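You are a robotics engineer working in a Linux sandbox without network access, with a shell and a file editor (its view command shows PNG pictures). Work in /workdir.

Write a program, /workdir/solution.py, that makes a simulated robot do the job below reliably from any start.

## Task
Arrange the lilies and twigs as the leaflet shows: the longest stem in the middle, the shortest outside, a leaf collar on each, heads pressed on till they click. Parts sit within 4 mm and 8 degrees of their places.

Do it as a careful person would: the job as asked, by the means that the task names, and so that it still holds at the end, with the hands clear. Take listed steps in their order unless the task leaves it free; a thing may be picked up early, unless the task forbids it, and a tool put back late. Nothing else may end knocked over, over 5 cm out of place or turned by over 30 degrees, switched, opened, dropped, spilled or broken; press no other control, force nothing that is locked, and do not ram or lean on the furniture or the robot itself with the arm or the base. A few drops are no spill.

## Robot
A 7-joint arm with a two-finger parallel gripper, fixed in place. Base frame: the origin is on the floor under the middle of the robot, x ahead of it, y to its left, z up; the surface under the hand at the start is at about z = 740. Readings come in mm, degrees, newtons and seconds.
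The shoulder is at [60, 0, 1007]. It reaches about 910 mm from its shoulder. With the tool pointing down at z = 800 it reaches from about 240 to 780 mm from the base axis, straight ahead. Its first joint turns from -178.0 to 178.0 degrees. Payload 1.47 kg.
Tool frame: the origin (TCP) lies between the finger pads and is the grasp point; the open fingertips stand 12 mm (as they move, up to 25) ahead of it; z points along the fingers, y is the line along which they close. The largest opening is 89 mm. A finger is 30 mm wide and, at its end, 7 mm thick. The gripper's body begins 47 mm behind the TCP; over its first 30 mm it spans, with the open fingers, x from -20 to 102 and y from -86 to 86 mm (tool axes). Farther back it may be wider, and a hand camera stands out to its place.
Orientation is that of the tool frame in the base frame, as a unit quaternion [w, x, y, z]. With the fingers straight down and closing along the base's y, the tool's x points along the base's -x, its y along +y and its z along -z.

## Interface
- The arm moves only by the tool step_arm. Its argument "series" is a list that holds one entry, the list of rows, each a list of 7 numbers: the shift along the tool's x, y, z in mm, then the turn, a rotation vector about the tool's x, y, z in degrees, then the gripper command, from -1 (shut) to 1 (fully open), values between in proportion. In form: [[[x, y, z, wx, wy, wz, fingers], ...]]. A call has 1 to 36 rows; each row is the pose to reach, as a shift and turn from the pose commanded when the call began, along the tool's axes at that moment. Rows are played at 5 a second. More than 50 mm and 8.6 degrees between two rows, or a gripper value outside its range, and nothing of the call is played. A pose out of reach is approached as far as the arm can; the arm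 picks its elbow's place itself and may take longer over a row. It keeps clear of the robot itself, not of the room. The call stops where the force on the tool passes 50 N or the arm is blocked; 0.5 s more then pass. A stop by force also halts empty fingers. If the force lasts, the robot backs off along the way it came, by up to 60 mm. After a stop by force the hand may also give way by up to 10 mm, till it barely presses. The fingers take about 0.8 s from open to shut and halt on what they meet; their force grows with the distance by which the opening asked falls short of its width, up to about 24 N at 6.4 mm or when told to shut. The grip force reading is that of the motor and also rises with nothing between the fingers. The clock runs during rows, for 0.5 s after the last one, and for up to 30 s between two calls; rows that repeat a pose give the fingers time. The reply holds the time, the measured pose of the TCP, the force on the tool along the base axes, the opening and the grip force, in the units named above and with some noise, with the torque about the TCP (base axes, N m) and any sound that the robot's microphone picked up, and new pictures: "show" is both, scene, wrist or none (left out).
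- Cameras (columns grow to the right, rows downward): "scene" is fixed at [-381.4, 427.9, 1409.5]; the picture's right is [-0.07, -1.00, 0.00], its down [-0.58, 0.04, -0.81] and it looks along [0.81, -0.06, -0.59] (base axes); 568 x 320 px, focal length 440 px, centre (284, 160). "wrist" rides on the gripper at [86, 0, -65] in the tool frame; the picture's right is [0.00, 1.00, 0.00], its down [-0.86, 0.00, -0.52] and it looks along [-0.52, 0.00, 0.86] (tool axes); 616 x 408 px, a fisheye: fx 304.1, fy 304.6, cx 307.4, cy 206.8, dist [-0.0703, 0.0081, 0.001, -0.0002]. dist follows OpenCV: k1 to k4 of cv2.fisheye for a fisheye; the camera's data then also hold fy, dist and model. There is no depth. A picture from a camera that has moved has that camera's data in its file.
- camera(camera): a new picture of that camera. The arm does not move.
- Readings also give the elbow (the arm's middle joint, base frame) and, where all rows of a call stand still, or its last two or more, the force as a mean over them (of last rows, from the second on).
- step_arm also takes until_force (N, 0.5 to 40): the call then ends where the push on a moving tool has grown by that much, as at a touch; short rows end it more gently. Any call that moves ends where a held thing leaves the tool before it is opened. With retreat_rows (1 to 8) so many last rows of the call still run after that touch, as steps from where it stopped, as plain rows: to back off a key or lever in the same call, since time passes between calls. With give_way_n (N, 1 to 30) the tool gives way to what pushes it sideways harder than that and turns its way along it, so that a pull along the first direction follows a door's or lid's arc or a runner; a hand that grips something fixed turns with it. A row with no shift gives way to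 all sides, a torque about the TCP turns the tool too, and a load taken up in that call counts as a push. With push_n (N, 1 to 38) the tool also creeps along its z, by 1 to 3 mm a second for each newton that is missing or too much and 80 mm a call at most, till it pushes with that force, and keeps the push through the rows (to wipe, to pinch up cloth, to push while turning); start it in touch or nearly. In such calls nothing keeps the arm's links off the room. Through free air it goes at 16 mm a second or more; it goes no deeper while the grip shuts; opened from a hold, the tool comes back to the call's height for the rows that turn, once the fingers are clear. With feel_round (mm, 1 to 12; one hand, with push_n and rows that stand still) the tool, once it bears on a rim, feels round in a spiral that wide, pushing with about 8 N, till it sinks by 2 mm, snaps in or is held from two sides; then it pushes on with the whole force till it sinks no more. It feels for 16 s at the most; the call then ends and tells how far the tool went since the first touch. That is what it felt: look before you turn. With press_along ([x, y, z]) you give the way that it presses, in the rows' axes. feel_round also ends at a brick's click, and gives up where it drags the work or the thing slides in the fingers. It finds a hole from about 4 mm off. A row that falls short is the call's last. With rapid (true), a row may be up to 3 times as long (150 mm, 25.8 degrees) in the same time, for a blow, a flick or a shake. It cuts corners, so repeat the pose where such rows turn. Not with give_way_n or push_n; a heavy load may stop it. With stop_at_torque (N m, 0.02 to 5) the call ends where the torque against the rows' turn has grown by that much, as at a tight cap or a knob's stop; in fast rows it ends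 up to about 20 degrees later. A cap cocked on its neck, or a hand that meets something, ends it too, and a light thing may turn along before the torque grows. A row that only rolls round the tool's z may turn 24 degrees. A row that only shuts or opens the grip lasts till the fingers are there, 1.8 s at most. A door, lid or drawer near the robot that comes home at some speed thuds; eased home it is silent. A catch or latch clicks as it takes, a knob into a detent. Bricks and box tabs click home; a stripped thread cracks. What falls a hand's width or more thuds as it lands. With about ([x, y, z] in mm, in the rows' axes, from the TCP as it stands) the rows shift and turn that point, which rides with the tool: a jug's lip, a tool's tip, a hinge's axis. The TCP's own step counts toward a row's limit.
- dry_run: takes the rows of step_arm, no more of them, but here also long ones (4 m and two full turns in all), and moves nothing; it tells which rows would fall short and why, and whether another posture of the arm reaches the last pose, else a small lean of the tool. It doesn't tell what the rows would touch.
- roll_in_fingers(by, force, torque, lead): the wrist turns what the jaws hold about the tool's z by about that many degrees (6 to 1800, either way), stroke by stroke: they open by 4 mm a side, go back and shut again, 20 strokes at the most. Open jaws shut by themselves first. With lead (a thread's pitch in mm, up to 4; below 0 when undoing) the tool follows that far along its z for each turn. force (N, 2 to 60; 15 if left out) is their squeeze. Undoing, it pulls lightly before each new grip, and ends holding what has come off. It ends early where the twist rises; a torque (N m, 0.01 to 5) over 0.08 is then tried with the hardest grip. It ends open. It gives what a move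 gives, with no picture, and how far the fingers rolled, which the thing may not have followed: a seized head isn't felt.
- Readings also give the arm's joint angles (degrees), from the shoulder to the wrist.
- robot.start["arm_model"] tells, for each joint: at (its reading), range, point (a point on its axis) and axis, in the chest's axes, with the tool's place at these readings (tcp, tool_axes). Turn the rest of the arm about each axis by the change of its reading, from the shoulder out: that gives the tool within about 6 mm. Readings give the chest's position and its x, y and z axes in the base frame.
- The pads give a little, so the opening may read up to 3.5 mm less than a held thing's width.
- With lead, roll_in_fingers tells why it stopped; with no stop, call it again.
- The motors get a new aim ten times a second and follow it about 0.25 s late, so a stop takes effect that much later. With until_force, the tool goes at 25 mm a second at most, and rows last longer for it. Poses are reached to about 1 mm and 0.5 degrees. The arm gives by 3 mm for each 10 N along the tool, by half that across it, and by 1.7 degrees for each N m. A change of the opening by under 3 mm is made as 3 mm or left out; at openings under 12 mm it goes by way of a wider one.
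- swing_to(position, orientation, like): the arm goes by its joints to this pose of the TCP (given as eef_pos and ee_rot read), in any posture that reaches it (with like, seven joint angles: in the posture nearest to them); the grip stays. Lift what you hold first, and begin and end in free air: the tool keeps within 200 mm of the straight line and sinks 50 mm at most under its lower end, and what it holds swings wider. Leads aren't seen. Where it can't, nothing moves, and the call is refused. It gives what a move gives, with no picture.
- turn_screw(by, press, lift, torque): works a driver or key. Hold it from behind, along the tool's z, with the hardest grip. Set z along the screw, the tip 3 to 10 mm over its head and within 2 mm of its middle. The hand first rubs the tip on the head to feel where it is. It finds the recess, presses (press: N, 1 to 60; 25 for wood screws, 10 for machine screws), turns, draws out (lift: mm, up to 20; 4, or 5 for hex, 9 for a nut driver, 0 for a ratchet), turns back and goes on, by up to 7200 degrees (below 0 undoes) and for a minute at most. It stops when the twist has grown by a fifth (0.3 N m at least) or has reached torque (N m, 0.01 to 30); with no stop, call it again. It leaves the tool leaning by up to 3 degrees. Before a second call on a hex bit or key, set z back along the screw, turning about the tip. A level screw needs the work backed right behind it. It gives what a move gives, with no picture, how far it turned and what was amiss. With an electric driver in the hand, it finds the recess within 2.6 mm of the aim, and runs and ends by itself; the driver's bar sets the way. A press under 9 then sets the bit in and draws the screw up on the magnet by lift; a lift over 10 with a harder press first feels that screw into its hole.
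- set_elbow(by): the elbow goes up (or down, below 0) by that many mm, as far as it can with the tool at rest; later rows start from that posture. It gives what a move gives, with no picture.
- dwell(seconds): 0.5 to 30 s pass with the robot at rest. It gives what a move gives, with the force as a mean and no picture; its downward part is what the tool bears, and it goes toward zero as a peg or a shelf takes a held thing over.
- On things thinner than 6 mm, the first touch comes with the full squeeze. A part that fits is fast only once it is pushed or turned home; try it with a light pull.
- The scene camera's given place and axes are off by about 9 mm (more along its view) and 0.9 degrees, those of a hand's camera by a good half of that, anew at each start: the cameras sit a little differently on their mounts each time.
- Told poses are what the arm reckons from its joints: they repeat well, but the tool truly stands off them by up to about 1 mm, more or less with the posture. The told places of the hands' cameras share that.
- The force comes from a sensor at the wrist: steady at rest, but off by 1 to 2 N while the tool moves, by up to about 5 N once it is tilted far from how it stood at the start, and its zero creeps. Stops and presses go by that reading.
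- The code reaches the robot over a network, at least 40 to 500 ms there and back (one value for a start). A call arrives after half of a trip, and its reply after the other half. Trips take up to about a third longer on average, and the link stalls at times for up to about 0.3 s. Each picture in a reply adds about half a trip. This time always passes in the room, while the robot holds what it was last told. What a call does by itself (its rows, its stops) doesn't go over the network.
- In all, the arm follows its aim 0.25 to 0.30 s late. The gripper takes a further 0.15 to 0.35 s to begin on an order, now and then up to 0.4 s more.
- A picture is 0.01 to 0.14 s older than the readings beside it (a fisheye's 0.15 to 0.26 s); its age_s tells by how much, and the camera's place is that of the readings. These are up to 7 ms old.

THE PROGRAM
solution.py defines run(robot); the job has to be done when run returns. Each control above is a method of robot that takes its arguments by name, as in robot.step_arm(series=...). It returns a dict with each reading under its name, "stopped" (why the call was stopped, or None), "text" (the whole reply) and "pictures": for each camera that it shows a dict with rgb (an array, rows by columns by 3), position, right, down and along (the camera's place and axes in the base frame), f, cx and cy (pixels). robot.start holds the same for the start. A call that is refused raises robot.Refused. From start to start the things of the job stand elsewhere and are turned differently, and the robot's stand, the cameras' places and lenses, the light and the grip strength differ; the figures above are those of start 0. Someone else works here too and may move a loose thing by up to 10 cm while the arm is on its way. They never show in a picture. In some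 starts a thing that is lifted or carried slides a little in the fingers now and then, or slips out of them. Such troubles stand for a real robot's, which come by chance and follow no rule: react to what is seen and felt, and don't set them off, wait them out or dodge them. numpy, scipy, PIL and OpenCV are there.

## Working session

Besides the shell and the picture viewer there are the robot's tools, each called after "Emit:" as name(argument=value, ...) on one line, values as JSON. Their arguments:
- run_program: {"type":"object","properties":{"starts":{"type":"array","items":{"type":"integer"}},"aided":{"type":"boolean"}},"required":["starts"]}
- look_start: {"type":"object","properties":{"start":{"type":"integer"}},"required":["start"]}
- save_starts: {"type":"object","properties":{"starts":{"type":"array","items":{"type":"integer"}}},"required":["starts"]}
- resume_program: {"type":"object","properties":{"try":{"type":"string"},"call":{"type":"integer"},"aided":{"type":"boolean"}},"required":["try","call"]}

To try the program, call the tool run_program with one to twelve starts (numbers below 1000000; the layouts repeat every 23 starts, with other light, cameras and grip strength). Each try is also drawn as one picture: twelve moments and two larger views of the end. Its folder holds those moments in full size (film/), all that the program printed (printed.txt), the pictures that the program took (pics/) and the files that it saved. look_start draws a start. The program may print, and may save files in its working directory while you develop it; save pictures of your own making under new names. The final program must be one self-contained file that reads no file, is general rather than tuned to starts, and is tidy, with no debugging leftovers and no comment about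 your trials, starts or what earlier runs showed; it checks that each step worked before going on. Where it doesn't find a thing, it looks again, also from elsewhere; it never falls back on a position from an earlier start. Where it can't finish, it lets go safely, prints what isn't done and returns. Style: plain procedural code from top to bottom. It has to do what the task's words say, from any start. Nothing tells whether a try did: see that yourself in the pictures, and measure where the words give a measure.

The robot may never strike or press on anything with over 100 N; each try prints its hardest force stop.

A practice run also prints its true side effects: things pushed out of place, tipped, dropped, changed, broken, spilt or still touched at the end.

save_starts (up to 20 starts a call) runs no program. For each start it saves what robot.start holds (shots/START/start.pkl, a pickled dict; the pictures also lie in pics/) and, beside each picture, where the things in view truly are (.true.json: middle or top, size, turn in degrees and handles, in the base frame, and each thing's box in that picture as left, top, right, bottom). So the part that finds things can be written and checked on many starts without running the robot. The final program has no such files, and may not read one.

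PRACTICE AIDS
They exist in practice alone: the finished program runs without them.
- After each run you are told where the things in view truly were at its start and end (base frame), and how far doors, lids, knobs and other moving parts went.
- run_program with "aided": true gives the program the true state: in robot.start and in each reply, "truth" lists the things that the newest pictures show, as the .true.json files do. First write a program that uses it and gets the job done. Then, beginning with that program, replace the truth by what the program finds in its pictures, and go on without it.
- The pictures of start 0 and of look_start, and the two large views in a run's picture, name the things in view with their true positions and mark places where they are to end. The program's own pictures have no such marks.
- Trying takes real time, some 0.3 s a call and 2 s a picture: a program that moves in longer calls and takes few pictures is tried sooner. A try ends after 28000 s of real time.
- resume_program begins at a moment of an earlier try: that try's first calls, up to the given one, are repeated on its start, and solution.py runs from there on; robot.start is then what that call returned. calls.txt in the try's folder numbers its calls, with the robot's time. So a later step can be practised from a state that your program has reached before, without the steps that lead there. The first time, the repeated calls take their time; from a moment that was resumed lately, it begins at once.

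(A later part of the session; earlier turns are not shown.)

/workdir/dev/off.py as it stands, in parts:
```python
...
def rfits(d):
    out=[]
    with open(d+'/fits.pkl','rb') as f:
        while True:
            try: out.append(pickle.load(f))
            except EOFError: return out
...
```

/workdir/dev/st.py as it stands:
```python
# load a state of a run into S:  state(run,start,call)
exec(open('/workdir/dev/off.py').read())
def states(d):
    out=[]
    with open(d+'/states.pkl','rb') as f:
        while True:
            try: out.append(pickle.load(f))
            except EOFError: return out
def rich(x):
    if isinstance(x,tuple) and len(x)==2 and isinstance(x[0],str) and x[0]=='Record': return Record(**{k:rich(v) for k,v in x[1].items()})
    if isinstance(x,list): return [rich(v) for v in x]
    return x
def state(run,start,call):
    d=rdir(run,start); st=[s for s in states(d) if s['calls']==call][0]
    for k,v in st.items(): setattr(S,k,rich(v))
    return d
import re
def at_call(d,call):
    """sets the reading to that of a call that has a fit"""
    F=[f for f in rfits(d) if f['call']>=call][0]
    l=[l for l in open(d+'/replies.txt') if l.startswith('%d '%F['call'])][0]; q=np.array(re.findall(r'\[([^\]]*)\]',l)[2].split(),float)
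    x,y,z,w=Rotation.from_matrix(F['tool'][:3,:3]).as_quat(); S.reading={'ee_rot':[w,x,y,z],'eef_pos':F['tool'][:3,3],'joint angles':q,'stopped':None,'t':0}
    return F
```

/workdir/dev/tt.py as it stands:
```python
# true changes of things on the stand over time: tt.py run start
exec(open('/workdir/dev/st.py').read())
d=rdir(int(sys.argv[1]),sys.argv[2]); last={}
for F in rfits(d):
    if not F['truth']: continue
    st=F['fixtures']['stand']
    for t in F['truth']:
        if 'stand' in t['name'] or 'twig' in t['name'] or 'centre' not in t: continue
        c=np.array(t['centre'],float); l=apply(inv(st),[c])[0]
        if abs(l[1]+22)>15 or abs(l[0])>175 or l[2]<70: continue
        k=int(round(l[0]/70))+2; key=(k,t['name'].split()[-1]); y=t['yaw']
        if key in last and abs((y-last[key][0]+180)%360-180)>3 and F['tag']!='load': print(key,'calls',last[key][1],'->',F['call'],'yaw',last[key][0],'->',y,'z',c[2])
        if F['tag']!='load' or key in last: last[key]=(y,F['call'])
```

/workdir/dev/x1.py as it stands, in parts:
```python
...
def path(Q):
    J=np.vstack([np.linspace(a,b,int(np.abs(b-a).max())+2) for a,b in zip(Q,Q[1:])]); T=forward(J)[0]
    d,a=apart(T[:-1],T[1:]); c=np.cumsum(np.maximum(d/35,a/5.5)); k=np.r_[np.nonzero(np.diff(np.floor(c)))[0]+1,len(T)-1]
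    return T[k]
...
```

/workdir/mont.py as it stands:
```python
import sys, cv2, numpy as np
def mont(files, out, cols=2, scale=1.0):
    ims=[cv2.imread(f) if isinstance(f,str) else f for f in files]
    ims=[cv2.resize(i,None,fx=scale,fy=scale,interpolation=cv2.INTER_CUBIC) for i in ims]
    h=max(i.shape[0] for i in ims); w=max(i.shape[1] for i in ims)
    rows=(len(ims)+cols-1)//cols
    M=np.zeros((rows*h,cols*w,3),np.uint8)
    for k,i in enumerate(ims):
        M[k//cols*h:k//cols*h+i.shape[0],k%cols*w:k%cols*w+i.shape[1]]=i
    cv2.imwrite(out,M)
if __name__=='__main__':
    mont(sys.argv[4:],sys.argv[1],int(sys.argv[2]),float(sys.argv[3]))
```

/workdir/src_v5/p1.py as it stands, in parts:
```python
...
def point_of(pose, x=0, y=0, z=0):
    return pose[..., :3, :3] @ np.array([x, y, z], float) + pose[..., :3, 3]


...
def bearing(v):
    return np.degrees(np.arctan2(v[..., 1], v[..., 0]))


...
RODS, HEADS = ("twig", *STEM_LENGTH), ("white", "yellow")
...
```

```bash
cd /workdir && W=190 ./lg 28 62 15 15 | grep -v "^ found\|^ fit stand"; W=190 ./lg 28 63 14 19 | grep -v "^ found\|^ fit stand"| head -150; python dev/tt.py 28 63
```

```text
=== step 15 [('white', 4, 0)] call 422 t 1043 real 894
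plan white [741.3 291.7 753.5] n 2 (([61.5, 56. , -55. , 0. , 0. ]), '35+12', ([26.7, 37.8, -2.1, 91.1, -7.6, 33.2, 11.5]))
plan white [583.4 -113.6 752.1] n 9 (([61.5, 49.6, -45. , 0. , 0. ]), '35+8', ([-23.6, 20.3, -4.3, 116.6, 37.7, 49. , -110. ]))
 fit part white #426 p156 d [-3.5 -0.9 1.2 -1.7 7.6 27.7] score 0.60 ERR [-0.1 -0.1 -1.4] tilt 78/78 yaw -54/31.0
plan white [583.6 -114.8 752.3] n 6 (([61.5, 56. , -45. , 0. , 0. ]), '39+8', ([-32.7, 25.4, 0.4, 110.2, 39.6, 57.7, -115.5]))
 fit part white #429 p157 d [0.9 -0.2 -0.4 -0.4 -1.2 6.6] score 0.61 ERR [0.1 0.2 -1.7] tilt 77/78 yaw -51/31.0
plan white [583.9 -114.6 751.9] n 6 (([61.5, 56. , -45. , 0. , 0. ]), '33+8', ([-31.1, 21.1, 0.2, 116.9, 43. , 50.5, -122.1]))
gap 49.7 56 [0.2 0.1 0.2 -0.4 -0. 0.1]
 fit load white #440 p159 d [1.1 -0.7 -2. 0.7 -1.9 -1.7] score 0.56 0.53 ERR [-5.6 -0.4 -1.4] tilt 12/7 yaw -159/-10.0
 fit placed4 short #440 p159 d [0.2 0.5 0. -0.8 -2. -0. ] score 0.93 0.33 ERR [0.6 -0. 0.2] tilt 13/12 yaw 8/-33.0
 fit load white #443 p161 d [0.2 -0.1 -0.2 0.1 0.6 -0.4] score 0.58 0.49 ERR [-5.4 -0.1 -1.3] tilt 13/8 yaw -158/-8.0
 fit placed4 short #443 p161 d [-0.5 0.3 0. 0.3 0.4 0. ] score 0.91 0.33 ERR [0.4 0. 0.2] tilt 12/12 yaw 8/-33.0
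engage [-2.1 0. ] False height -0.2 of 12.5 [-0.3, -0.4, 0.8]
 call 446 None ['heard: snap']
press True True height -2.1 [-2.5, 0.5, 11.6]
 fit placed4 white #451 p163 d [1.8 -2.5 -4.4 1.2 1.1 -11. ] score 0.47 0.84 -4.45 -11.05 ERR [-4.4 0.2 -5.6] tilt 14/12 yaw -168/-6.0
=== step 14 [('white', 0, 0)] call 383 t 985 real 856
plan white [646.8 19. 753.4] n 6 (([61.5, 56. , -55. , 0. , 0. ]), '21+13', ([2.1, 12.8, -0.1, 130.8, -0.9, 18.1, 1.3]))
plan white [576.3 419.6 754.8] n 1 (([61.5, 56. , -75. , 0. , 0. ]), '35+12', ([38.2, 50. , -0.1, 63.4, -1.1, 64.7, -145.7]))
plan white [428.3 173.1 766.9] n 4 (([61.5, 56. , -55. , 0. , 0. ]), '27+13', ([36.9, 7.7, 1.9, 126.8, -18.4, 55.9, 139.7]))
 fit part white #387 p145 d [-1.7 1. 1.1 -0.9 0.3 -2.3] score 0.73 ERR [-0.1 -0.6 1.2] tilt 73/73 yaw -117/117.0
plan white [646.3 18.5 755.7] n 6 (([61.5, 56. , -55. , 0. , 0. ]), '27+13', ([0.4, 12.6, 0.9, 130.5, 6.8, 18.9, -6.1]))
 fit part white #390 p146 d [-0.5 0.1 0.3 -0. 0. 0.2] score 0.75 ERR [-0.2 -0.5 1.7] tilt 73/73 yaw -117/117.0
plan white [646.2 18.6 756.3] n 6 (([61.5, 56. , -55. , 0. , 0. ]), '23+13', ([0.5, 12.5, 0.8, 130.6, 6.5, 19. , -5.9]))
gap 55.9 56 [0.5 0.4 -0.1 -0. 0.1 -0.3]
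 fit load white #398 p148 d [-0.4 -0.2 -0.5 -0.9 1.3 0.3] score 0.50 0.47 ERR [118.6 292.4 178.8] tilt 15/74 yaw 146/-179.0
 fit placed0 short #398 p148 d [-0.2 0.6 0. 1.9 1.5 -0. ] score 0.84 0.21 ERR [-0.6 -0.9 0.2] tilt 15/12 yaw -34/-82.0
 fit load white #401 p150 d [-0.2 -0. -0.1 0. 0.1 0.6] score 0.47 0.40 ERR [102.8 283.5 150.7] tilt 15/74 yaw 146/-179.0
 fit placed0 short #401 p150 d [0.2 0.6 0. -0. -0.1 0. ] score 0.82 0.29 ERR [-0.2 -0.4 0.2] tilt 15/12 yaw -34/-82.0
engage [-2.1 0. ] False height 9.5 of 12.5 [-0.1, 0.4, 0.3]
engage [-3.7 0. ] False height 1.6 of 12.5 [0.2, 0.2, 1.7]
press True False height 0.4 [1.1, -1.4, 13.1]
 call 408 None ['heard: snap']
press True True height -0.9 [2.5, -1.6, 17.0]
 fit placed0 white #413 p152 d [1.6 -1.3 0.3 0.5 1.1 -1. ] score 0.38 0.82 0.29 -0.53 ERR [79.4 282.1 127.7] tilt 14/74 yaw 145/-179.0
=== step 15 [('white', 4, 0)] call 413 t 1054 real 907
plan white [576.3 419.6 754.8] n 0 None
plan white [428.3 173.1 766.9] n 4 (([61.5, 56. , -45. , 0. , 0. ]), '27+13', ([41.4, 15.2, 2.3, 118.3, -23.9, 66.2, 146.7]))
 fit part white #418 p154 d [-0.3 0.8 0.9 0.5 1.2 -0.1] score 0.75 ERR [0.6 1.4 0.6] tilt 73/74 yaw 153/-179.0
plan white [427.7 173.9 767.1] n 4 (([61.5, 56. , -45. , 0. , 0. ]), '31+13', ([74.4, 18.7, -32.1, 118. , -14.2, 64.3, 139.7]))
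 fit part white #421 p155 d [0.1 0. 0. -0.2 0.1 -0.6] score 0.76 ERR [0.4 1.4 0.5] tilt 73/74 yaw 153/-179.0
plan white [427.5 174. 767.1] n 4 (([61.5, 56. , -45. , 0. , 0. ]), '30+13', ([74.8, 18.3, -32.2, 118.6, -14.8, 63.8, 140.5]))
gap 55.9 56 [0.7 -0.5 -0.2 0.3 -0.1 -0.1]
 fit load white #431 p157 d [0.2 -0.3 -0.9 -0.8 -0.4 -4.1] score 0.45 0.48 ERR [-0.3 0.2 0.9] tilt 10/11 yaw 23/87.0
 fit placed4 short #431 p157 d [1. -0. 0. -1.2 -3.2 0. ] score 0.87 0.29 ERR [-0. -0.6 0.1] tilt 14/12 yaw -3/-49.0
 fit load white #434 p159 d [0.2 -0.3 0. 0.7 -0.3 -1.7] score 0.46 0.47 ERR [-0.5 1.1 1.4] tilt 15/15 yaw 25/91.0
 fit placed4 short #434 p159 d [0.4 1.7 0. 1.1 -0.5 -0. ] score 0.86 0.35 ERR [0.1 0.1 0. ] tilt 14/12 yaw -3/-49.0
engage [-2.7 0. ] False height 2.4 of 12.5 [-0.4, 0.1, 0.8]
press True False height 1.8 [-2.4, 0.7, 11.8]
 call 438 None ['heard: snap']
press True True height 0.5 [-3.1, 1.7, 14.8]
 fit placed4 white #443 p161 d [0.8 0. 1.1 -0.1 0.5 -0. ] score 0.32 0.78 1.11 -0.75 ERR [-0.6 0.9 0.1] tilt 14/13 yaw 26/92.0
=== step 16 [('yellow', 1, 0)] call 443 t 1129 real 955
plan yellow [402.1 124.6 753.2] n 6 (([61.5, 56. , -35. , 0. , 1. ]), '50+11', ([-36.8, 14.1, 28.2, 129.3, 28.3, 64.5, -144.5]))
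plan yellow [657.8 170.4 762.5] n 2 (([61.5, 56. , -75. , 0. , 0. ]), '35+92', ([6.4, 40.5, 1.1, 79.4, 12.8, 65.7, -91.5]))
 fit part yellow #449 p163 d [0.5 0.8 -0. -0.9 -0.8 1.4] score 0.76 ERR [1. 0. 0.1] tilt 86/86 yaw -4/4.0
plan yellow [658.9 170.5 763. ] n 3 (([61.5, 56. , -75. , 0. , 0. ]), '38+92', ([7. , 39.2, 1.1, 81.4, 11.7, 63.7, -91.3]))
 fit part yellow #452 p164 d [-0.1 0.2 0.2 -0.4 -0.4 1. ] score 0.73 ERR [1.2 -0.1 0.6] tilt 85/86 yaw -5/4.0
plan yellow [659.1 170.3 763.4] n 3 (([61.5, 56. , -75. , 0. , 0. ]), '37+92', ([7.3, 38.1, 1.1, 83.2, 11.3, 62. , -91.3]))
gap 55.9 56 [0.3 0. 0.1 -0. 0. -0.2]
 fit load yellow #461 p166 d [-0.3 -0.3 -0.5 0.1 0.7 -1.6] score 0.68 0.68 ERR [0.9 -0.5 0.5] tilt 6/8 yaw -6/55.0
 fit placed1 medium #461 p166 d [0. 0. 0. 0. 0. 0.] score 0.00 0.00 ERR [-0.2 -0.5 0.1] tilt 7/7 yaw -34/-78.0
 fit load yellow #464 p168 d [-0.1 -0. 0.1 0.1 -0.1 0.1] score 0.69 0.70 ERR [0.8 0.1 0.4] tilt 7/9 yaw -4/56.0
 fit placed1 medium #464 p168 d [0.4 -0.3 0. -1. -2.1 0. ] score 0.80 0.04 ERR [-1.3 1.1 0.3] tilt 5/7 yaw -34/-78.0
engage [-2.7 0. ] False height 2.3 of 12.5 [-0.6, 0.4, 1.2]
press True False height 1.3 [0.7, -0.6, 13.7]
 call 468 None ['heard: snap']
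press True True height 0.2 [1.0, -0.8, 16.3]
 fit placed1 yellow #473 p170 d [0.4 -0.5 0. 0.9 0.7 1.3] score 0.66 0.57 0.01 -28.67 ERR [0.7 0.2 -0.2] tilt 8/8 yaw -3/57.0
=== step 17 [('yellow', 3, 0)] call 473 t 1201 real 1002
plan yellow [402.1 124.6 753.2] n 6 (([61.5, 56. , -35. , 0. , 1. ]), '50+10', ([-36.8, 14.1, 28.2, 129.3, 28.3, 64.5, -144.5]))
untwist [47.4 -16. -36.8 86.4 -16.3 108.7 -128.4] [-36.8 -14. 28.2 87. 0. 106. -144.5]
 fit part yellow #480 p172 d [-1.1 1.3 1.6 0.1 0.8 -1.9] score 0.78 ERR [1.9 -0.5 0.3] tilt 75/73 yaw 3/2.0
plan yellow [403.2 123.8 754.9] n 6 (([61.5, 56. , -35. , 0. , 1. ]), '53+10', ([-37. , 15.9, 28.6, 127.1, 26.6, 66. , -141.8]))
 fit part yellow #483 p173 d [-0.1 -0. -0.1 0.1 0. 0.3] score 0.78 ERR [1.8 -0.5 0.2] tilt 75/73 yaw 3/2.0
plan yellow [403.1 123.8 754.8] n 6 (([61.5, 56. , -35. , 0. , 1. ]), '48+10', ([-37. , 15.8, 28.5, 127.3, 26.9, 65.9, -142.3]))
gap 55.9 56 [0.3 0.5 -0.1 0. 0. -0.2]
 fit load yellow #493 p175 d [-1.3 -1. -2.1 0.8 -0.7 1.6] score 0.83 0.84 
 fit placed3 medium #493 p175 d [1. 0.8 0. -1.3 -2.3 -0. ] score 0.88 0.23 ERR [-0.5 1. -0.1] tilt 8/7 yaw 11/-33.0
 fit load yellow #496 p177 d [-1. -0.1 -0.5 0. -0.1 -0.3] score 0.85 0.84 
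 fit placed3 medium #496 p177 d [0.6 -0.6 0. -0.2 -0.5 0. ] score 0.86 0.24 ERR [-1.5 1.3 -0. ] tilt 8/7 yaw 11/-33.0
engage [-2.7 0. ] False height 1.7 of 12.5 [0.2, -0.3, 0.8]
press True False height 0.5 [-1.5, 0.2, 12.2]
 call 500 None ['heard: snap']
press True True height -0.9 [-1.4, 0.8, 15.8]
 fit placed3 yellow #505 p179 d [2.7 -0.6 0.6 0.9 1.4 -6.4] score 0.72 0.65 0.65 -6.45 
=== step 18 [('white', 2, 0)] call 505 t 1280 real 1051
plan white [576.3 419.6 754.8] n 0 None
plan white [576.3 419.6 754.8] n 13 (([61.5, 49.6, 60. , 0. , 2. ]), '58+25', ([22.9, 58.9, 3.5, 52.2, 27.7, 76.4, -0.2]))
 fit part white #512 p181 d [-1.9 -0.8 1.1 0.4 2.5 2.7] score 0.69 ERR [327.9 -210.3 -139.5] tilt 75/13 yaw 74/92.0
plan white [577.4 418.5 755.1] n 17 (([61.5, 56. , -75. , 0. , 0. ]), '78+15', ([28.2, 52.5, 15.1, 60.5, -10.5, 67.2, -144.5]))
 fit part white #517 p183 d [0.9 2.1 -1.1 0.5 -1.4 -5. ] score 0.72 ERR [0.4 0.2 1. ] tilt 74/73 yaw 67/70.0
plan white [576. 420.1 755.6] n 13 (([61.5, 49.6, 75. , 0. , 1. ]), '87+30', ([24.7, 40.9, 5.1, 85.1, 29.8, 47.5, -2.4]))
 fit part white #524 p185 d [0.1 -1.9 1.7 -0.3 -0.7 4.5] score 0.69 ERR [328.3 -210.4 -139.1] tilt 74/13 yaw 70/92.0
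plan white [577.8 418.5 755.5] n 14 (([61.5, 49.6, 75. , 0. , 2. ]), '68+30', ([22.3, 40.3, 6. , 87.3, 35.7, 46.7, -10.2]))
 fit part white #527 p186 d [-0.4 -0.4 0.2 -0.4 0.2 -0.2] score 0.72 ERR [2.4 -1.6 1.1] tilt 73/73 yaw 70/70.0
plan white [578. 418.3 755.7] n 14 (([61.5, 49.6, 75. , 0. , 2. ]), '59+30', ([22.4, 40.5, 5.9, 86.8, 35.2, 47. , -10. ]))
gap 49.1 49.6 [0.2 -0.4 -0.1 -0.7 0.1 0.1]
 fit load white #535 p188 d [-0.5 0.5 -0.6 0.1 3.1 3.2] score 0.47 0.50 ERR [-0.2 3. 2.2] tilt 76/73 yaw -160/-166.0
=== step 18 [('white', 2, 0)] call 540 t 1367 real 1090
plan white [600.4 -21.2 758.7] n 6 (([61.5, 56. , -45. , 0. , 0. ]), '25+14', ([6.7, 11. , 3.7, 130.4, -49.3, 34.6, 102.5]))
 fit part white #545 p190 d [3.5 -0.4 -1.3 3.7 -1.9 0.8] score 0.79 ERR [-0.6 1.2 0.5] tilt 74/73 yaw -170/-170.0
plan white [601.2 -20.9 755. ] n 6 (([61.5, 56. , -45. , 0. , 0. ]), '34+14', ([7.6, 14.3, 4.8, 126.1, -47.3, 40.1, 104.5]))
 fit part white #548 p191 d [-0. 0.1 0.1 0. 0.1 0. ] score 0.81 ERR [-0.6 1.3 0.5] tilt 74/73 yaw -170/-170.0
plan white [601.2 -20.9 755.1] n 6 (([61.5, 56. , -45. , 0. , 0. ]), '25+14', ([7.7, 14.3, 4.8, 126.1, -47.4, 40.1, 104.6]))
gap 55.9 56 [-0.1 -0.5 -0.1 -0.1 -0.1 0.1]
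 fit load white #557 p193 d [0. -0.6 -0.5 -0. 0.7 2.1] score 0.50 0.48 ERR [129. -124.8 108.6] tilt 2/13 yaw 28/92.0
 fit placed2 long #557 p193 d [0. 0.6 0. 0.8 -0.3 -0. ] score 0.85 0.12 ERR [-1.3 0.8 -0. ] tilt 2/2 yaw -34/-78.0
 fit load white #560 p195 d [-0.3 -0.5 -0.2 0.6 -0.1 0. ] score 0.50 0.50 ERR [127.6 -112.8 78.1] tilt 2/13 yaw 26/92.0
 fit placed2 long #560 p195 d [0.5 1. 0. 0.8 -0.5 -0. ] score 0.85 0.17 ERR [-0.9 1. -0. ] tilt 2/2 yaw -34/-78.0
engage [-2.7 0. ] False height 2.2 of 12.5 [-0.3, 0.0, 0.6]
press True False height 1.3 [-0.1, -0.6, 11.5]
 call 564 None ['heard: snap']
press True True height -0.1 [-0.3, -1.0, 14.9]
upright [-3.5 5.1 -0. ]
 fit placed2 white #570 p197 d [1.1 -0.4 0. 0.2 0.5 4.2] score 0.41 0.69 0.02 4.02 ERR [128.1 -86.2 52. ] tilt 1/13 yaw 30/93.0
=== step 19 [] call 570 t 1444 real 1138
 fit placed5 twig #578 p201 d [1. 0.9 0. 1.7 0.3 -0. ] score 0.65 0.74 ERR [0.1 0.9 -0. ] tilt 14/13 yaw -49/-45.0
 fit placed6 twig #578 p201 d [1.4 0.1 0. 0.1 0.1 -0. ] score 0.55 0.83 ERR [0. -0.7 -0.1] tilt 10/10 yaw -34/-23.0
 fit placed7 twig #578 p201 d [-0.4 0.3 0. 0.2 0.4 0. ] score 0.51 0.88 ERR [-0.1 0.4 0.2] tilt 10/10 yaw -19/-14.0
 fit placed8 twig #578 p201 d [-0.1 0.3 0. 1.1 0.6 -0. ] score 0.65 0.76 ERR [1. 0.3 0.4] tilt 13/13 yaw -169/-179.0
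 fit placed0 collar #578 p201 d [1.5 -0.4 -2.1 0.1 1.8 -2.9] score 0.85 0.15 -1.35 -4.78 ERR [0.2 -0. -1.8] tilt 15/13 yaw 18/-161.0
 fit placed4 collar #578 p201 d [-0.8 -0.7 -0.9 0.6 -0.1 0.2] score 0.81 0.21 -0.13 -0.37 ERR [0.2 0.8 0.1] tilt 14/13 yaw 89/89.0
 fit placed1 collar #578 p201 d [-1.2 -1.7 0.2 0.9 -0.9 0.3] score 0.83 0.33 0.22 -1.38 ERR [0.5 -0.2 -0.4] tilt 9/8 yaw 79/79.0
 fit placed3 collar #578 p201 d [-1.7 1.4 -1.1 -0.8 -1.2 -6.6] score 0.88 0.29 0.17 -7.42 ERR [0.4 0.2 -0.1] tilt 8/7 yaw -156/-156.0
 fit placed3 collar #587 p205 d [0.3 -0.1 -0.3 -0.3 -0.4 -0.2] score 0.87 0.37 -0.18 -7.65 ERR [0.2 0. -0.4] tilt 7/7 yaw -156/-156.0
 fit placed2 collar #587 p205 d [0.5 -0.6 -2.4 0.3 0.4 0. ] score 0.89 0.19 -1.22 -0.10 ERR [0.5 0.1 -0.9] tilt 0/0 yaw 46/46.0
 fit placed0 white #587 p205 d [0.1 -0.1 2. -0.1 0.1 0.9] score 0.70 0.56 2.32 0.37 ERR [-0.9 0. 1.8] tilt 14/13 yaw 146/86.0
 fit placed4 white #587 p205 d [0.4 -1.9 -0.8 1.1 0.2 8.2] score 0.76 0.61 0.32 7.41 ERR [0. -0.3 -0.1] tilt 13/13 yaw 34/93.0
 fit placed1 yellow #587 p205 d [0.5 -0.9 0.1 0.6 0.2 0.5] score 0.68 0.48 0.14 -28.15 ERR [-0.2 -0.8 -0.2] tilt 9/8 yaw -2/57.0
 fit placed3 yellow #587 p205 d [-0.6 -0.6 -0.9 0.2 -0.6 -1.4] score 0.68 0.57 -0.20 -7.89 ERR [0. 0.6 -0.2] tilt 7/7 yaw 18/18.0
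 fit placed2 white #587 p205 d [-0.9 0.2 1.5 -0.1 -0.3 -7.3] score 0.44 0.61 1.54 -3.26 ERR [127.1 -86.5 53.5] tilt 0/13 yaw 22/93.0
=== step 19 [] call 587 t 1491 real 1163
TROUBLE a leaf collar sits askew and cannot be reached 
=== step 19 [] call 588 t 1495 real 1168
TROUBLE a leaf collar sits askew and cannot be reached 
=== step 19 [] call 590 t 1502 real 1173
TROUBLE a leaf collar sits askew and cannot be reached 
=== step 19 [] call 592 t 1509 real 1177
TROUBLE a leaf collar sits askew and cannot be reached 
=== step 19 [] call 594 t 1516 real 1181
TROUBLE a leaf collar sits askew and cannot be reached 
=== step 19 [] call 596 t 1522 real 1186
 fit placed5 twig #603 p209 d [0.5 0.1 0. 0.1 -0.1 0. ] score 0.63 0.74 ERR [0.3 0.8 -0.1] tilt 13/13 yaw -49/-45.0
 fit placed6 twig #603 p209 d [0.5 -0.6 0. -0.3 -0.2 0. ] score 0.58 1.00 ERR [0.1 -0.8 -0.1] tilt 10/10 yaw -34/-23.0
 fit placed7 twig #603 p209 d [0.2 -0.1 0. -0.1 -0.1 -0. ] score 0.54 1.00 ERR [-0.1 0.4 0.2] tilt 10/10 yaw -19/-14.0
 fit placed8 twig #603 p209 d [0.2 0.1 0. -0.1 -0.2 0. ] score 0.64 0.73 ERR [1.2 0. 0.4] tilt 13/13 yaw -169/-179.0
 fit placed0 collar #603 p209 d [-0.3 0.4 0.8 -0.2 0.6 -0.2] score 0.84 0.14 -0.54 -4.94 ERR [0.1 0.3 -0.9] tilt 16/13 yaw 18/-161.0
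 fit placed4 collar #603 p209 d [-0.7 -0.3 1.3 0.4 0. 0. ] score 0.82 0.18 1.18 -0.33 ERR [0.3 0.3 1.5] tilt 13/13 yaw 89/89.0
 fit placed1 collar #603 p209 d [-0.1 0.3 1.2 -0.4 -0.3 0.4] score 0.84 0.36 1.40 -0.97 ERR [0.3 -0.4 0.8] tilt 9/8 yaw 79/79.0
 fit placed3 collar #603 p209 d [0. 0.4 1.5 -0.3 0.1 0.4] score 0.88 0.33 1.31 -7.22 ERR [0.2 -0.3 1.1] tilt 7/7 yaw -156/-156.0
untwist [11.1 -28. 47.9 86.2 21.9 110.8 72.3] [84.4 -14. 1.5 87. 0. 106. 94.3]
 fit placed3 collar #613 p213 d [-0. -0.3 -0.9 0. 0. -0.5] score 0.89 0.33 0.42 -7.73 ERR [0.2 -0. 0.2] tilt 7/7 yaw -157/-156.0
 fit placed2 collar #613 p213 d [-0.1 0. 0.1 -0.1 0.2 0.2] score 0.89 0.21 -1.13 0.06 ERR [0.4 0.1 -0.8] tilt 0/0 yaw 46/46.0
 fit placed0 white #613 p213 d [0.1 0. 0.3 -0.1 0.2 -0.1] score 0.70 0.64 2.62 0.27 ERR [254. -173. 2.1] tilt 13/13 yaw 146/93.0
 fit placed4 white #613 p213 d [-0.1 -0.4 0.6 0.1 0.1 0.4] score 0.76 0.64 0.95 7.84 ERR [0.1 -0.6 0.6] tilt 13/13 yaw 34/93.0
 fit placed1 yellow #613 p213 d [-0.1 -0. 0.5 0.2 -0.1 0.6] score 0.69 0.43 0.66 -27.53 
 fit placed3 yellow #613 p213 d [-0.2 -0.2 0.6 0.1 -0.2 -0.1] score 0.70 0.50 0.41 -7.97 
 fit placed2 white #613 p213 d [-0.3 0. 1.1 0. -0. -0.4] score 0.44 0.63 2.62 -3.69 ERR [126.8 -86.6 54.6] tilt 0/13 yaw 22/93.0
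tries [1, 1, 1, 1, 2, 1, 1, 1, 1, 1, 1, 1, 1, 1, 1, 1, 1, 1, 2, 7]
(0, 'stem') calls 272 -> 278 yaw -78.0 -> -82.0 z 827.0
(4, 'collar') calls 346 -> 346 yaw -148.0 -> 89.0 z 840.0
(4, 'collar') calls 346 -> 346 yaw 89.0 -> -148.0 z 959.0
(4, 'collar') calls 346 -> 346 yaw -148.0 -> 89.0 z 840.0
(4, 'collar') calls 346 -> 346 yaw 89.0 -> -148.0 z 959.0
(3, 'stem') calls 496 -> 505 yaw -33.0 -> -40.0 z 840.0
(3, 'collar') calls 496 -> 505 yaw -150.0 -> -156.0 z 866.0
```

```bash
cd /workdir && cat > dev/hs.py <<'E'
exec(open('/workdir/dev/off.py').read())
R=[]
for d in sorted(glob.glob('/workdir/runs/0*_start*')):
    if int(os.path.basename(d)[:3])<int(sys.argv[1]) or not os.path.exists(d+'/fits.pkl'): continue
    FS=[f for f in rfits(d) if f['tag']=='load' and f['kind'] in HEADS and f.get('truth')]
    for A,B in zip(FS,FS[1:]):
        if B['call']-A['call']>4 or B['kind']!=A['kind']: continue
        kind=B['kind']; T=[t for t in B['truth'] if kind in t['name']]
        if not T: continue
        def err(P):
            w=B['tool']@P; p=point_of(w,z=31.5); t=min(T,key=lambda t:norm(p-t['centre']))
            e=inv(B['tool'])[:3,:3]@(p-t['centre'])
            return np.r_[e,(bearing(w[:3,0])-t['yaw']+30)%60-30,np.degrees(np.arccos(w[2,2]))-t['tilt']]
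        if (B['tool']@B['after'])[2,2]<0.9 or norm(err(B['after'])[:3])>20: continue
        R.append((kind,os.path.basename(d),B['call'],err(A['before']),err(A['after']),err(B['after']),max(B['score']),B['views'][0][1]))
for kind in HEADS:
    for k,n in ((3,'prior'),(4,'first'),(5,'second')):
        a=np.array([r[k] for r in R if r[0]==kind]); print(kind,n,len(a),'med',np.median(a,0),'mad',np.median(abs(a-np.median(a,0)),0)*1.48,'p95',np.percentile(abs(a),95,axis=0))
for r in R:
    if abs(r[3][3])>4 or abs(r[5][3])>4: print(r[:3],r[3],r[5],'%.2f'%r[6],r[7])
E
python dev/hs.py 22; W=190 ./lg 28 47 15 15 | grep -v "^ found\|^ fit stand"; W=190 ./lg 28 63 4 4 | head -20
```

```text
white prior 27 med [-0.48  0.19 -0.95 -1.64  0.17] mad [0.71 0.99 1.04 1.57 0.56] p95 [ 5.15  1.41  4.91 19.67  3.76]
white first 27 med [-0.    0.65 -0.85 -1.07 -0.15] mad [0.58 0.63 1.65 2.75 1.25] p95 [ 2.48  1.67  5.15 20.08 11.61]
white second 27 med [-0.1   0.68 -0.43 -0.3   0.07] mad [0.65 0.69 1.43 3.6  1.6 ] p95 [ 2.15  1.65  4.74 20.05 10.8 ]
yellow prior 8 med [-1.16  0.12  0.03 -1.77  1.53] mad [1.03 0.29 0.42 1.99 1.31] p95 [2.49 0.73 1.04 3.49 2.45]
yellow first 8 med [-0.59  0.44  0.86 -0.94  0.34] mad [0.5  0.07 0.74 2.22 1.54] p95 [1.93 1.3  2.01 2.78 1.96]
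yellow second 8 med [-0.7   0.45  0.84 -0.47  0.19] mad [0.48 0.1  0.36 1.92 1.67] p95 [2.03 1.35 2.06 2.51 1.81]
('white', '024_start36', 459) [-1.86 -0.51 -2.96  3.99  1.92] [-0.98  0.12 -0.43  6.36 -0.85] 0.51 56.0
('white', '026_start72', 636) [-1.23 -1.16 -0.87 -2.56  0.16] [ 0.34 -0.33 -0.33 -7.39 -0.37] 0.49 55.9
('white', '027_start38', 398) [ 0.   -1.04  0.18  1.57  0.08] [-0.22 -0.39  1.5   7.38  1.79] 0.48 56.2
('white', '028_start47', 473) [-0.88  0.76  0.22  1.52 -0.49] [-1.69  1.46  1.83 -7.69  1.21] 0.51 55.9
('white', '028_start47', 475) [-0.96  1.58  2.45 -1.64  0.38] [ -1.16   1.72   2.64 -10.11   1.27] 0.52 55.9
('white', '028_start47', 497) [ 11.86   1.16   3.11 -10.99  -2.8 ] [  2.34   1.03  -5.99 -20.   -14.22] 0.38 55.9
('white', '028_start47', 500) [  2.22   1.4   -6.17 -20.01 -15.08] [  1.41   1.48  -4.96 -20.07 -13.36] 0.36 55.9
('white', '028_start47', 510) [  2.18   1.26  -5.24 -18.89   0.54] [  0.72   2.06  -1.97 -14.14   3.49] 0.47 55.9
('white', '028_start47', 513) [  0.7    1.41  -2.57 -16.19   1.76] [ -0.36   1.18  -0.71 -10.97   4.84] 0.49 55.9
('white', '028_start62', 443) [ -6.4    0.21   4.13 -28.42   4.17] [-3.5   0.6   4.23 29.85  4.67] 0.58 49.7
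('white', '028_start63', 434) [-2.14  0.19 -1.47 -0.21  0.16] [-1.04  0.88 -1.35 -6.   -0.43] 0.47 55.9
=== step 15 [('white', 4, 0)] call 450 t 1282 real 994
plan white [574. -355.6 754. ] n 1 (([61.5, 56. , -75. , 0. , 0. ]), '39+11', ([-47.6, 35.6, 18.8, 90.5, -11.5, 53.2, 97.5]))
plan white [564.1 -450.3 754.8] n 1 (([61.5, 56. , -75. , 0. , 0. ]), '40+11', ([-43. , 55.3, -0.1, 53.9, -1. , 70.4, -137.6]))
 fit part white #458 p162 d [0. 0.8 0.9 0.5 0.5 2.2] score 0.81 ERR [-0.3 0.6 -1.3] tilt 74/73 yaw 121/-60.0
plan white [573.9 -354.6 754.3] n 2 (([61.5, 56. , -75. , 0. , 0. ]), '42+11', ([-46.7, 37.7, 18.8, 86.5, -12.4, 57.4, 97.8]))
 fit part white #461 p163 d [-0.3 0.3 -0. -0.2 -0. 0.5] score 0.77 ERR [-0.6 0.6 -0.9] tilt 74/73 yaw 122/-60.0
plan white [573.7 -354.6 754.7] n 2 (([61.5, 56. , -75. , 0. , 0. ]), '37+11', ([-39.9, 37.1, 9.9, 85.7, -5.7, 57.7, 93.6]))
gap 55.9 56 [-0.2 -0.1 0. -0. 0.2 -0.2]
 fit load white #470 p165 d [-1.1 -0.6 0.2 0.1 1.1 -3.2] score 0.48 0.50 ERR [-0.3 2.2 0.6] tilt 13/13 yaw 88/-90.0
 fit placed4 short #470 p165 d [-0.2 0. 0. -0.2 1.2 0. ] score 0.57 0.08 ERR [0.9 0.6 0.4] tilt 13/13 yaw -89/-168.0
 fit load white #473 p167 d [0.4 -0.5 0.1 0.5 1. -5.8] score 0.51 0.48 ERR [-0.4 2.4 1.6] tilt 12/11 yaw 85/-87.0
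 fit placed4 short #473 p167 d [-1. 1.4 0.1 2.5 4.4 0. ] score 0.71 0.12 ERR [-0.2 -1.4 -0.2] tilt 16/13 yaw -89/-168.0
 fit load white #475 p169 d [-0.2 0.1 -0. -0.2 0. -2.4] score 0.51 0.52 ERR [-0.7 3.1 1.2] tilt 16/15 yaw 90/-80.0
 fit placed4 short #475 p169 d [-0.3 -0.5 0. 0.6 0.7 -0. ] score 0.69 0.09 ERR [-1.2 -1.7 -0.3] tilt 17/13 yaw -89/-168.0
engage [-2.1 0. ] False height 12.8 of 12.5 [-0.1, 0.5, -0.7]
engage [-3.7 0. ] False height 13.3 of 12.5 [-0.1, 0.4, 0.5]
engage [-0.5 0. ] False height 4.2 of 12.5 [0.0, 0.3, 0.6]
press True False height 0.1 [-0.9, -1.9, 13.1]
press True False height -0.1 [-1.2, -3.6, 19.8]
press True False height -4.4 [-0.9, -4.3, 20.8]
press True False height -7.9 [-0.7, -4.0, 21.1]
press True False height -12.6 [-0.9, -4.0, 20.9]
TROUBLE the head did not click 
=== step 15 [('white', 4, 0)] call 490 t 1378 real 1055
 fit load white #494 p171 d [-2.5 1.2 10.2 2.2 -17. -10.1] score 0.20 0.38 ERR [-3.3 -6.1 -2.3] tilt 4/19 yaw 82/-77.0
 fit placed4 short #494 p171 d [-0.1 -0. 0. -0. -0.2 -0. ] score 0.82 0.08 ERR [-0.2 -1.1 -0.1] tilt 16/13 yaw -89/-168.0
 fit load white #497 p173 d [0. 0.1 0.4 -0.5 1. -0.1] score 0.38 0.36 ERR [-5.7 -0.7 -3. ] tilt 17/31 yaw 30/-130.0
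 fit placed4 short #497 p173 d [2.9 -0.9 0. -0.5 -3.6 -0. ] score 0.65 0.18 ERR [-0.7 -1.2 -0.2] tilt 13/13 yaw -89/-168.0
 fit load white #500 p175 d [0.1 -0. 0.3 -0.6 1.4 0.4] score 0.35 0.36 ERR [-5.1 -0.3 -1.7] tilt 14/27 yaw 31/-129.0
 fit placed4 short #500 p175 d [-0.3 -1.5 0. -2.4 -0.5 -0. ] score 0.65 0.24 ERR [-0.1 -0.4 -0. ] tilt 12/13 yaw -89/-168.0
engage [-1.5 0. ] True height -5.8 of 12.5 [0.5, -0.4, 0.4]
TROUBLE the white head does not go in 
=== step 15 [('white', 4, 0)] call 503 t 1409 real 1073
 fit load white #507 p177 d [8.2 -0.7 -1. -1.8 20.5 3.4] score 0.36 0.46 ERR [-2.5 -1.7 -0.8] tilt 32/29 yaw 97/-66.0
 fit placed4 short #507 p177 d [-0.1 0. 0. 0.2 0.2 -0. ] score 0.88 0.06 ERR [-0.2 -0.6 -0.1] tilt 12/13 yaw -89/-168.0
 fit load white #510 p179 d [-0.1 0.6 0.1 -1.1 1.2 2.4] score 0.47 0.45 ERR [-2.4 -1.7 -0.2] tilt 13/10 yaw 94/-72.0
 fit placed4 short #510 p179 d [-0.2 0.2 0. 0.6 1.3 -0. ] score 0.69 0.16 ERR [-0.4 -1.4 -0.3] tilt 13/13 yaw -89/-168.0
 fit load white #513 p181 d [-0.7 -0.1 0.1 -0.5 1.5 2.6] score 0.49 0.48 ERR [-1.3 -0.4 0.6] tilt 15/10 yaw 94/-75.0
 fit placed4 short #513 p181 d [-0.1 0.1 0. -0.1 0. -0. ] score 0.77 0.15 ERR [-0.3 -1.3 -0.2] tilt 13/13 yaw -89/-168.0
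engage [-1.5 0. ] False height 2.1 of 12.5 [-0.3, 0.5, 1.6]
 call 516 None ['heard: snap']
press True True height 0.1 [-0.5, -3.1, 18.6]
 fit placed4 white #521 p183 d [2.4 -2.1 0.5 1.4 1.4 -0.8] score 0.34 0.77 0.47 -0.89 ERR [-0.5 1. 0.2] tilt 12/12 yaw 90/-78.0
=== step 4 [('long', 2, 0)] call 127 t 346 real 328
plan long [94.8 655.3 821. ] n 62 (([122., 6., 0., 0., 0.]), '10+1', ([86.7, 39.3, -0. , 62. , 0.4, 78.2, -3.4]))
TROUBLE there is no free way to the next place 
=== step 4 [('long', 2, 0)] call 127 t 346 real 333
plan long [94.8 655.3 821. ] n 62 (([122., 6., 0., 0., 0.]), '10+1', ([86.7, 39.3, -0. , 62. , 0.4, 78.2, -3.4]))
untwist [89.7 46.6 1.4 44.6 -32.7 114.4 -39.1] [86.7 -14. -0. 87. 0. 106. -3.4]
 fit part long #133 p55 d [1.1 -2.8 0. -1.5 -0.4 -0. ] score 0.76 ERR [0.4 -0.5 0. ] tilt 1/0 yaw 0/-45.0
plan long [95.4 654.5 821. ] n 62 (([122., 6., 0., 0., 0.]), '13+1', ([86.9, 42.4, 0. , 56.7, -0. , 82.1, -3.1]))
 fit part long #136 p56 d [0.2 0.1 -0. 0.1 -0.1 -0. ] score 0.76 ERR [0.5 -0.6 0. ] tilt 1/0 yaw 0/-45.0
plan long [95.5 654.4 821. ] n 62 (([122., 6., 0., 0., 0.]), '10+1', ([87. , 42. , 0. , 57.2, -0.1, 81.7, -3. ]))
gap 6.0 6 [0.5 0.1 -0.1 0.4 -0. 0. ]
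 fit load long #143 p58 d [-0.4 -0.2 0.6 -0.4 -0.5 0. ] score 0.73 0.76 ERR [0.3 -1.3 1. ] tilt 1/1 yaw -34/-79.0
 fit stand stand #143 p58 d [-2.5 -0.9 0. 0. 0. 0.2] score 0.31 0.31 1.80 
 fit load long #146 p60 d [-0.3 -0. 0.4 0. -0.2 -0. ] score 0.72 0.73 ERR [-0.3 -0.9 1.2] tilt 0/1 yaw -34/-79.0
 fit stand stand #146 p60 d [-0.2 -0.1 0. 0. 0. 0. ] score 0.33 0.33 3.72 
engage [-0.6 0. ] False height 1.0 of 27.5 [0.4, 0.3, 0.6]
 fit stand stand #152 p62 d [0.1 -0. 0. 0. 0. 0. ] score 0.31 0.31 2.00 
 fit placed2 long #152 p62 d [-0.3 -1. 0. 0.6 2. -0. ] score 0.76 0.88 ERR [1.1 -0.3 -0. ] tilt 2/2 yaw -34/-79.0
```

```bash
cd /workdir && ls && wc -l src/*.py && cat build.py && cat dev/ed.py
```

```text
build.py
dev
lg
mont.py
pics
runs
shots
sm
solution.py
src
src_v1
src_v2
src_v3
src_v4
src_v5
start0
tab.py
v
   277 src/p1.py
   288 src/p2.py
   216 src/p3.py
   329 src/p4.py
   419 src/p5.py
   376 src/p6.py
   546 src/p7.py
  2451 total
import glob,sys,re
src=''.join(open(f).read() for f in sorted(glob.glob('/workdir/src/p?.py')))
if len(sys.argv)>1 and sys.argv[1]=='final':
    src=''.join(l for l in src.splitlines(True) if not l.rstrip().endswith('#D'))
else:
    src+=open('/workdir/dev/hook.py').read()
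    for extra in sys.argv[1:]: src+=open(extra).read()
compile(src,'solution.py','exec')
open('/workdir/solution.py','w').write(src)
print(len(src.splitlines()),'lines')
import re
def sub(f,a,b,n=1):
    p=f'/workdir/src/{f}.py'; s=open(p).read()
    assert s.count(a)>=1,(f,a[:70]); assert n==0 or s.count(a)==n,(f,a[:70],s.count(a))
    open(p,'w').write(s.replace(a,b))
def fn(f,name,new):
    """replaces the top-level function by new text"""
    p=f'/workdir/src/{f}.py'; s=open(p).read()
    m=re.search(r'^def %s\(.*?(?=^\n\n(?=\S)|\Z)'%name,s,re.S|re.M); assert m,name
    new=new.strip('\n')
    open(p,'w').write(s[:m.start()]+new+'\n'+s[m.end():] if new else s[:m.start()]+s[m.end()+2:])
```

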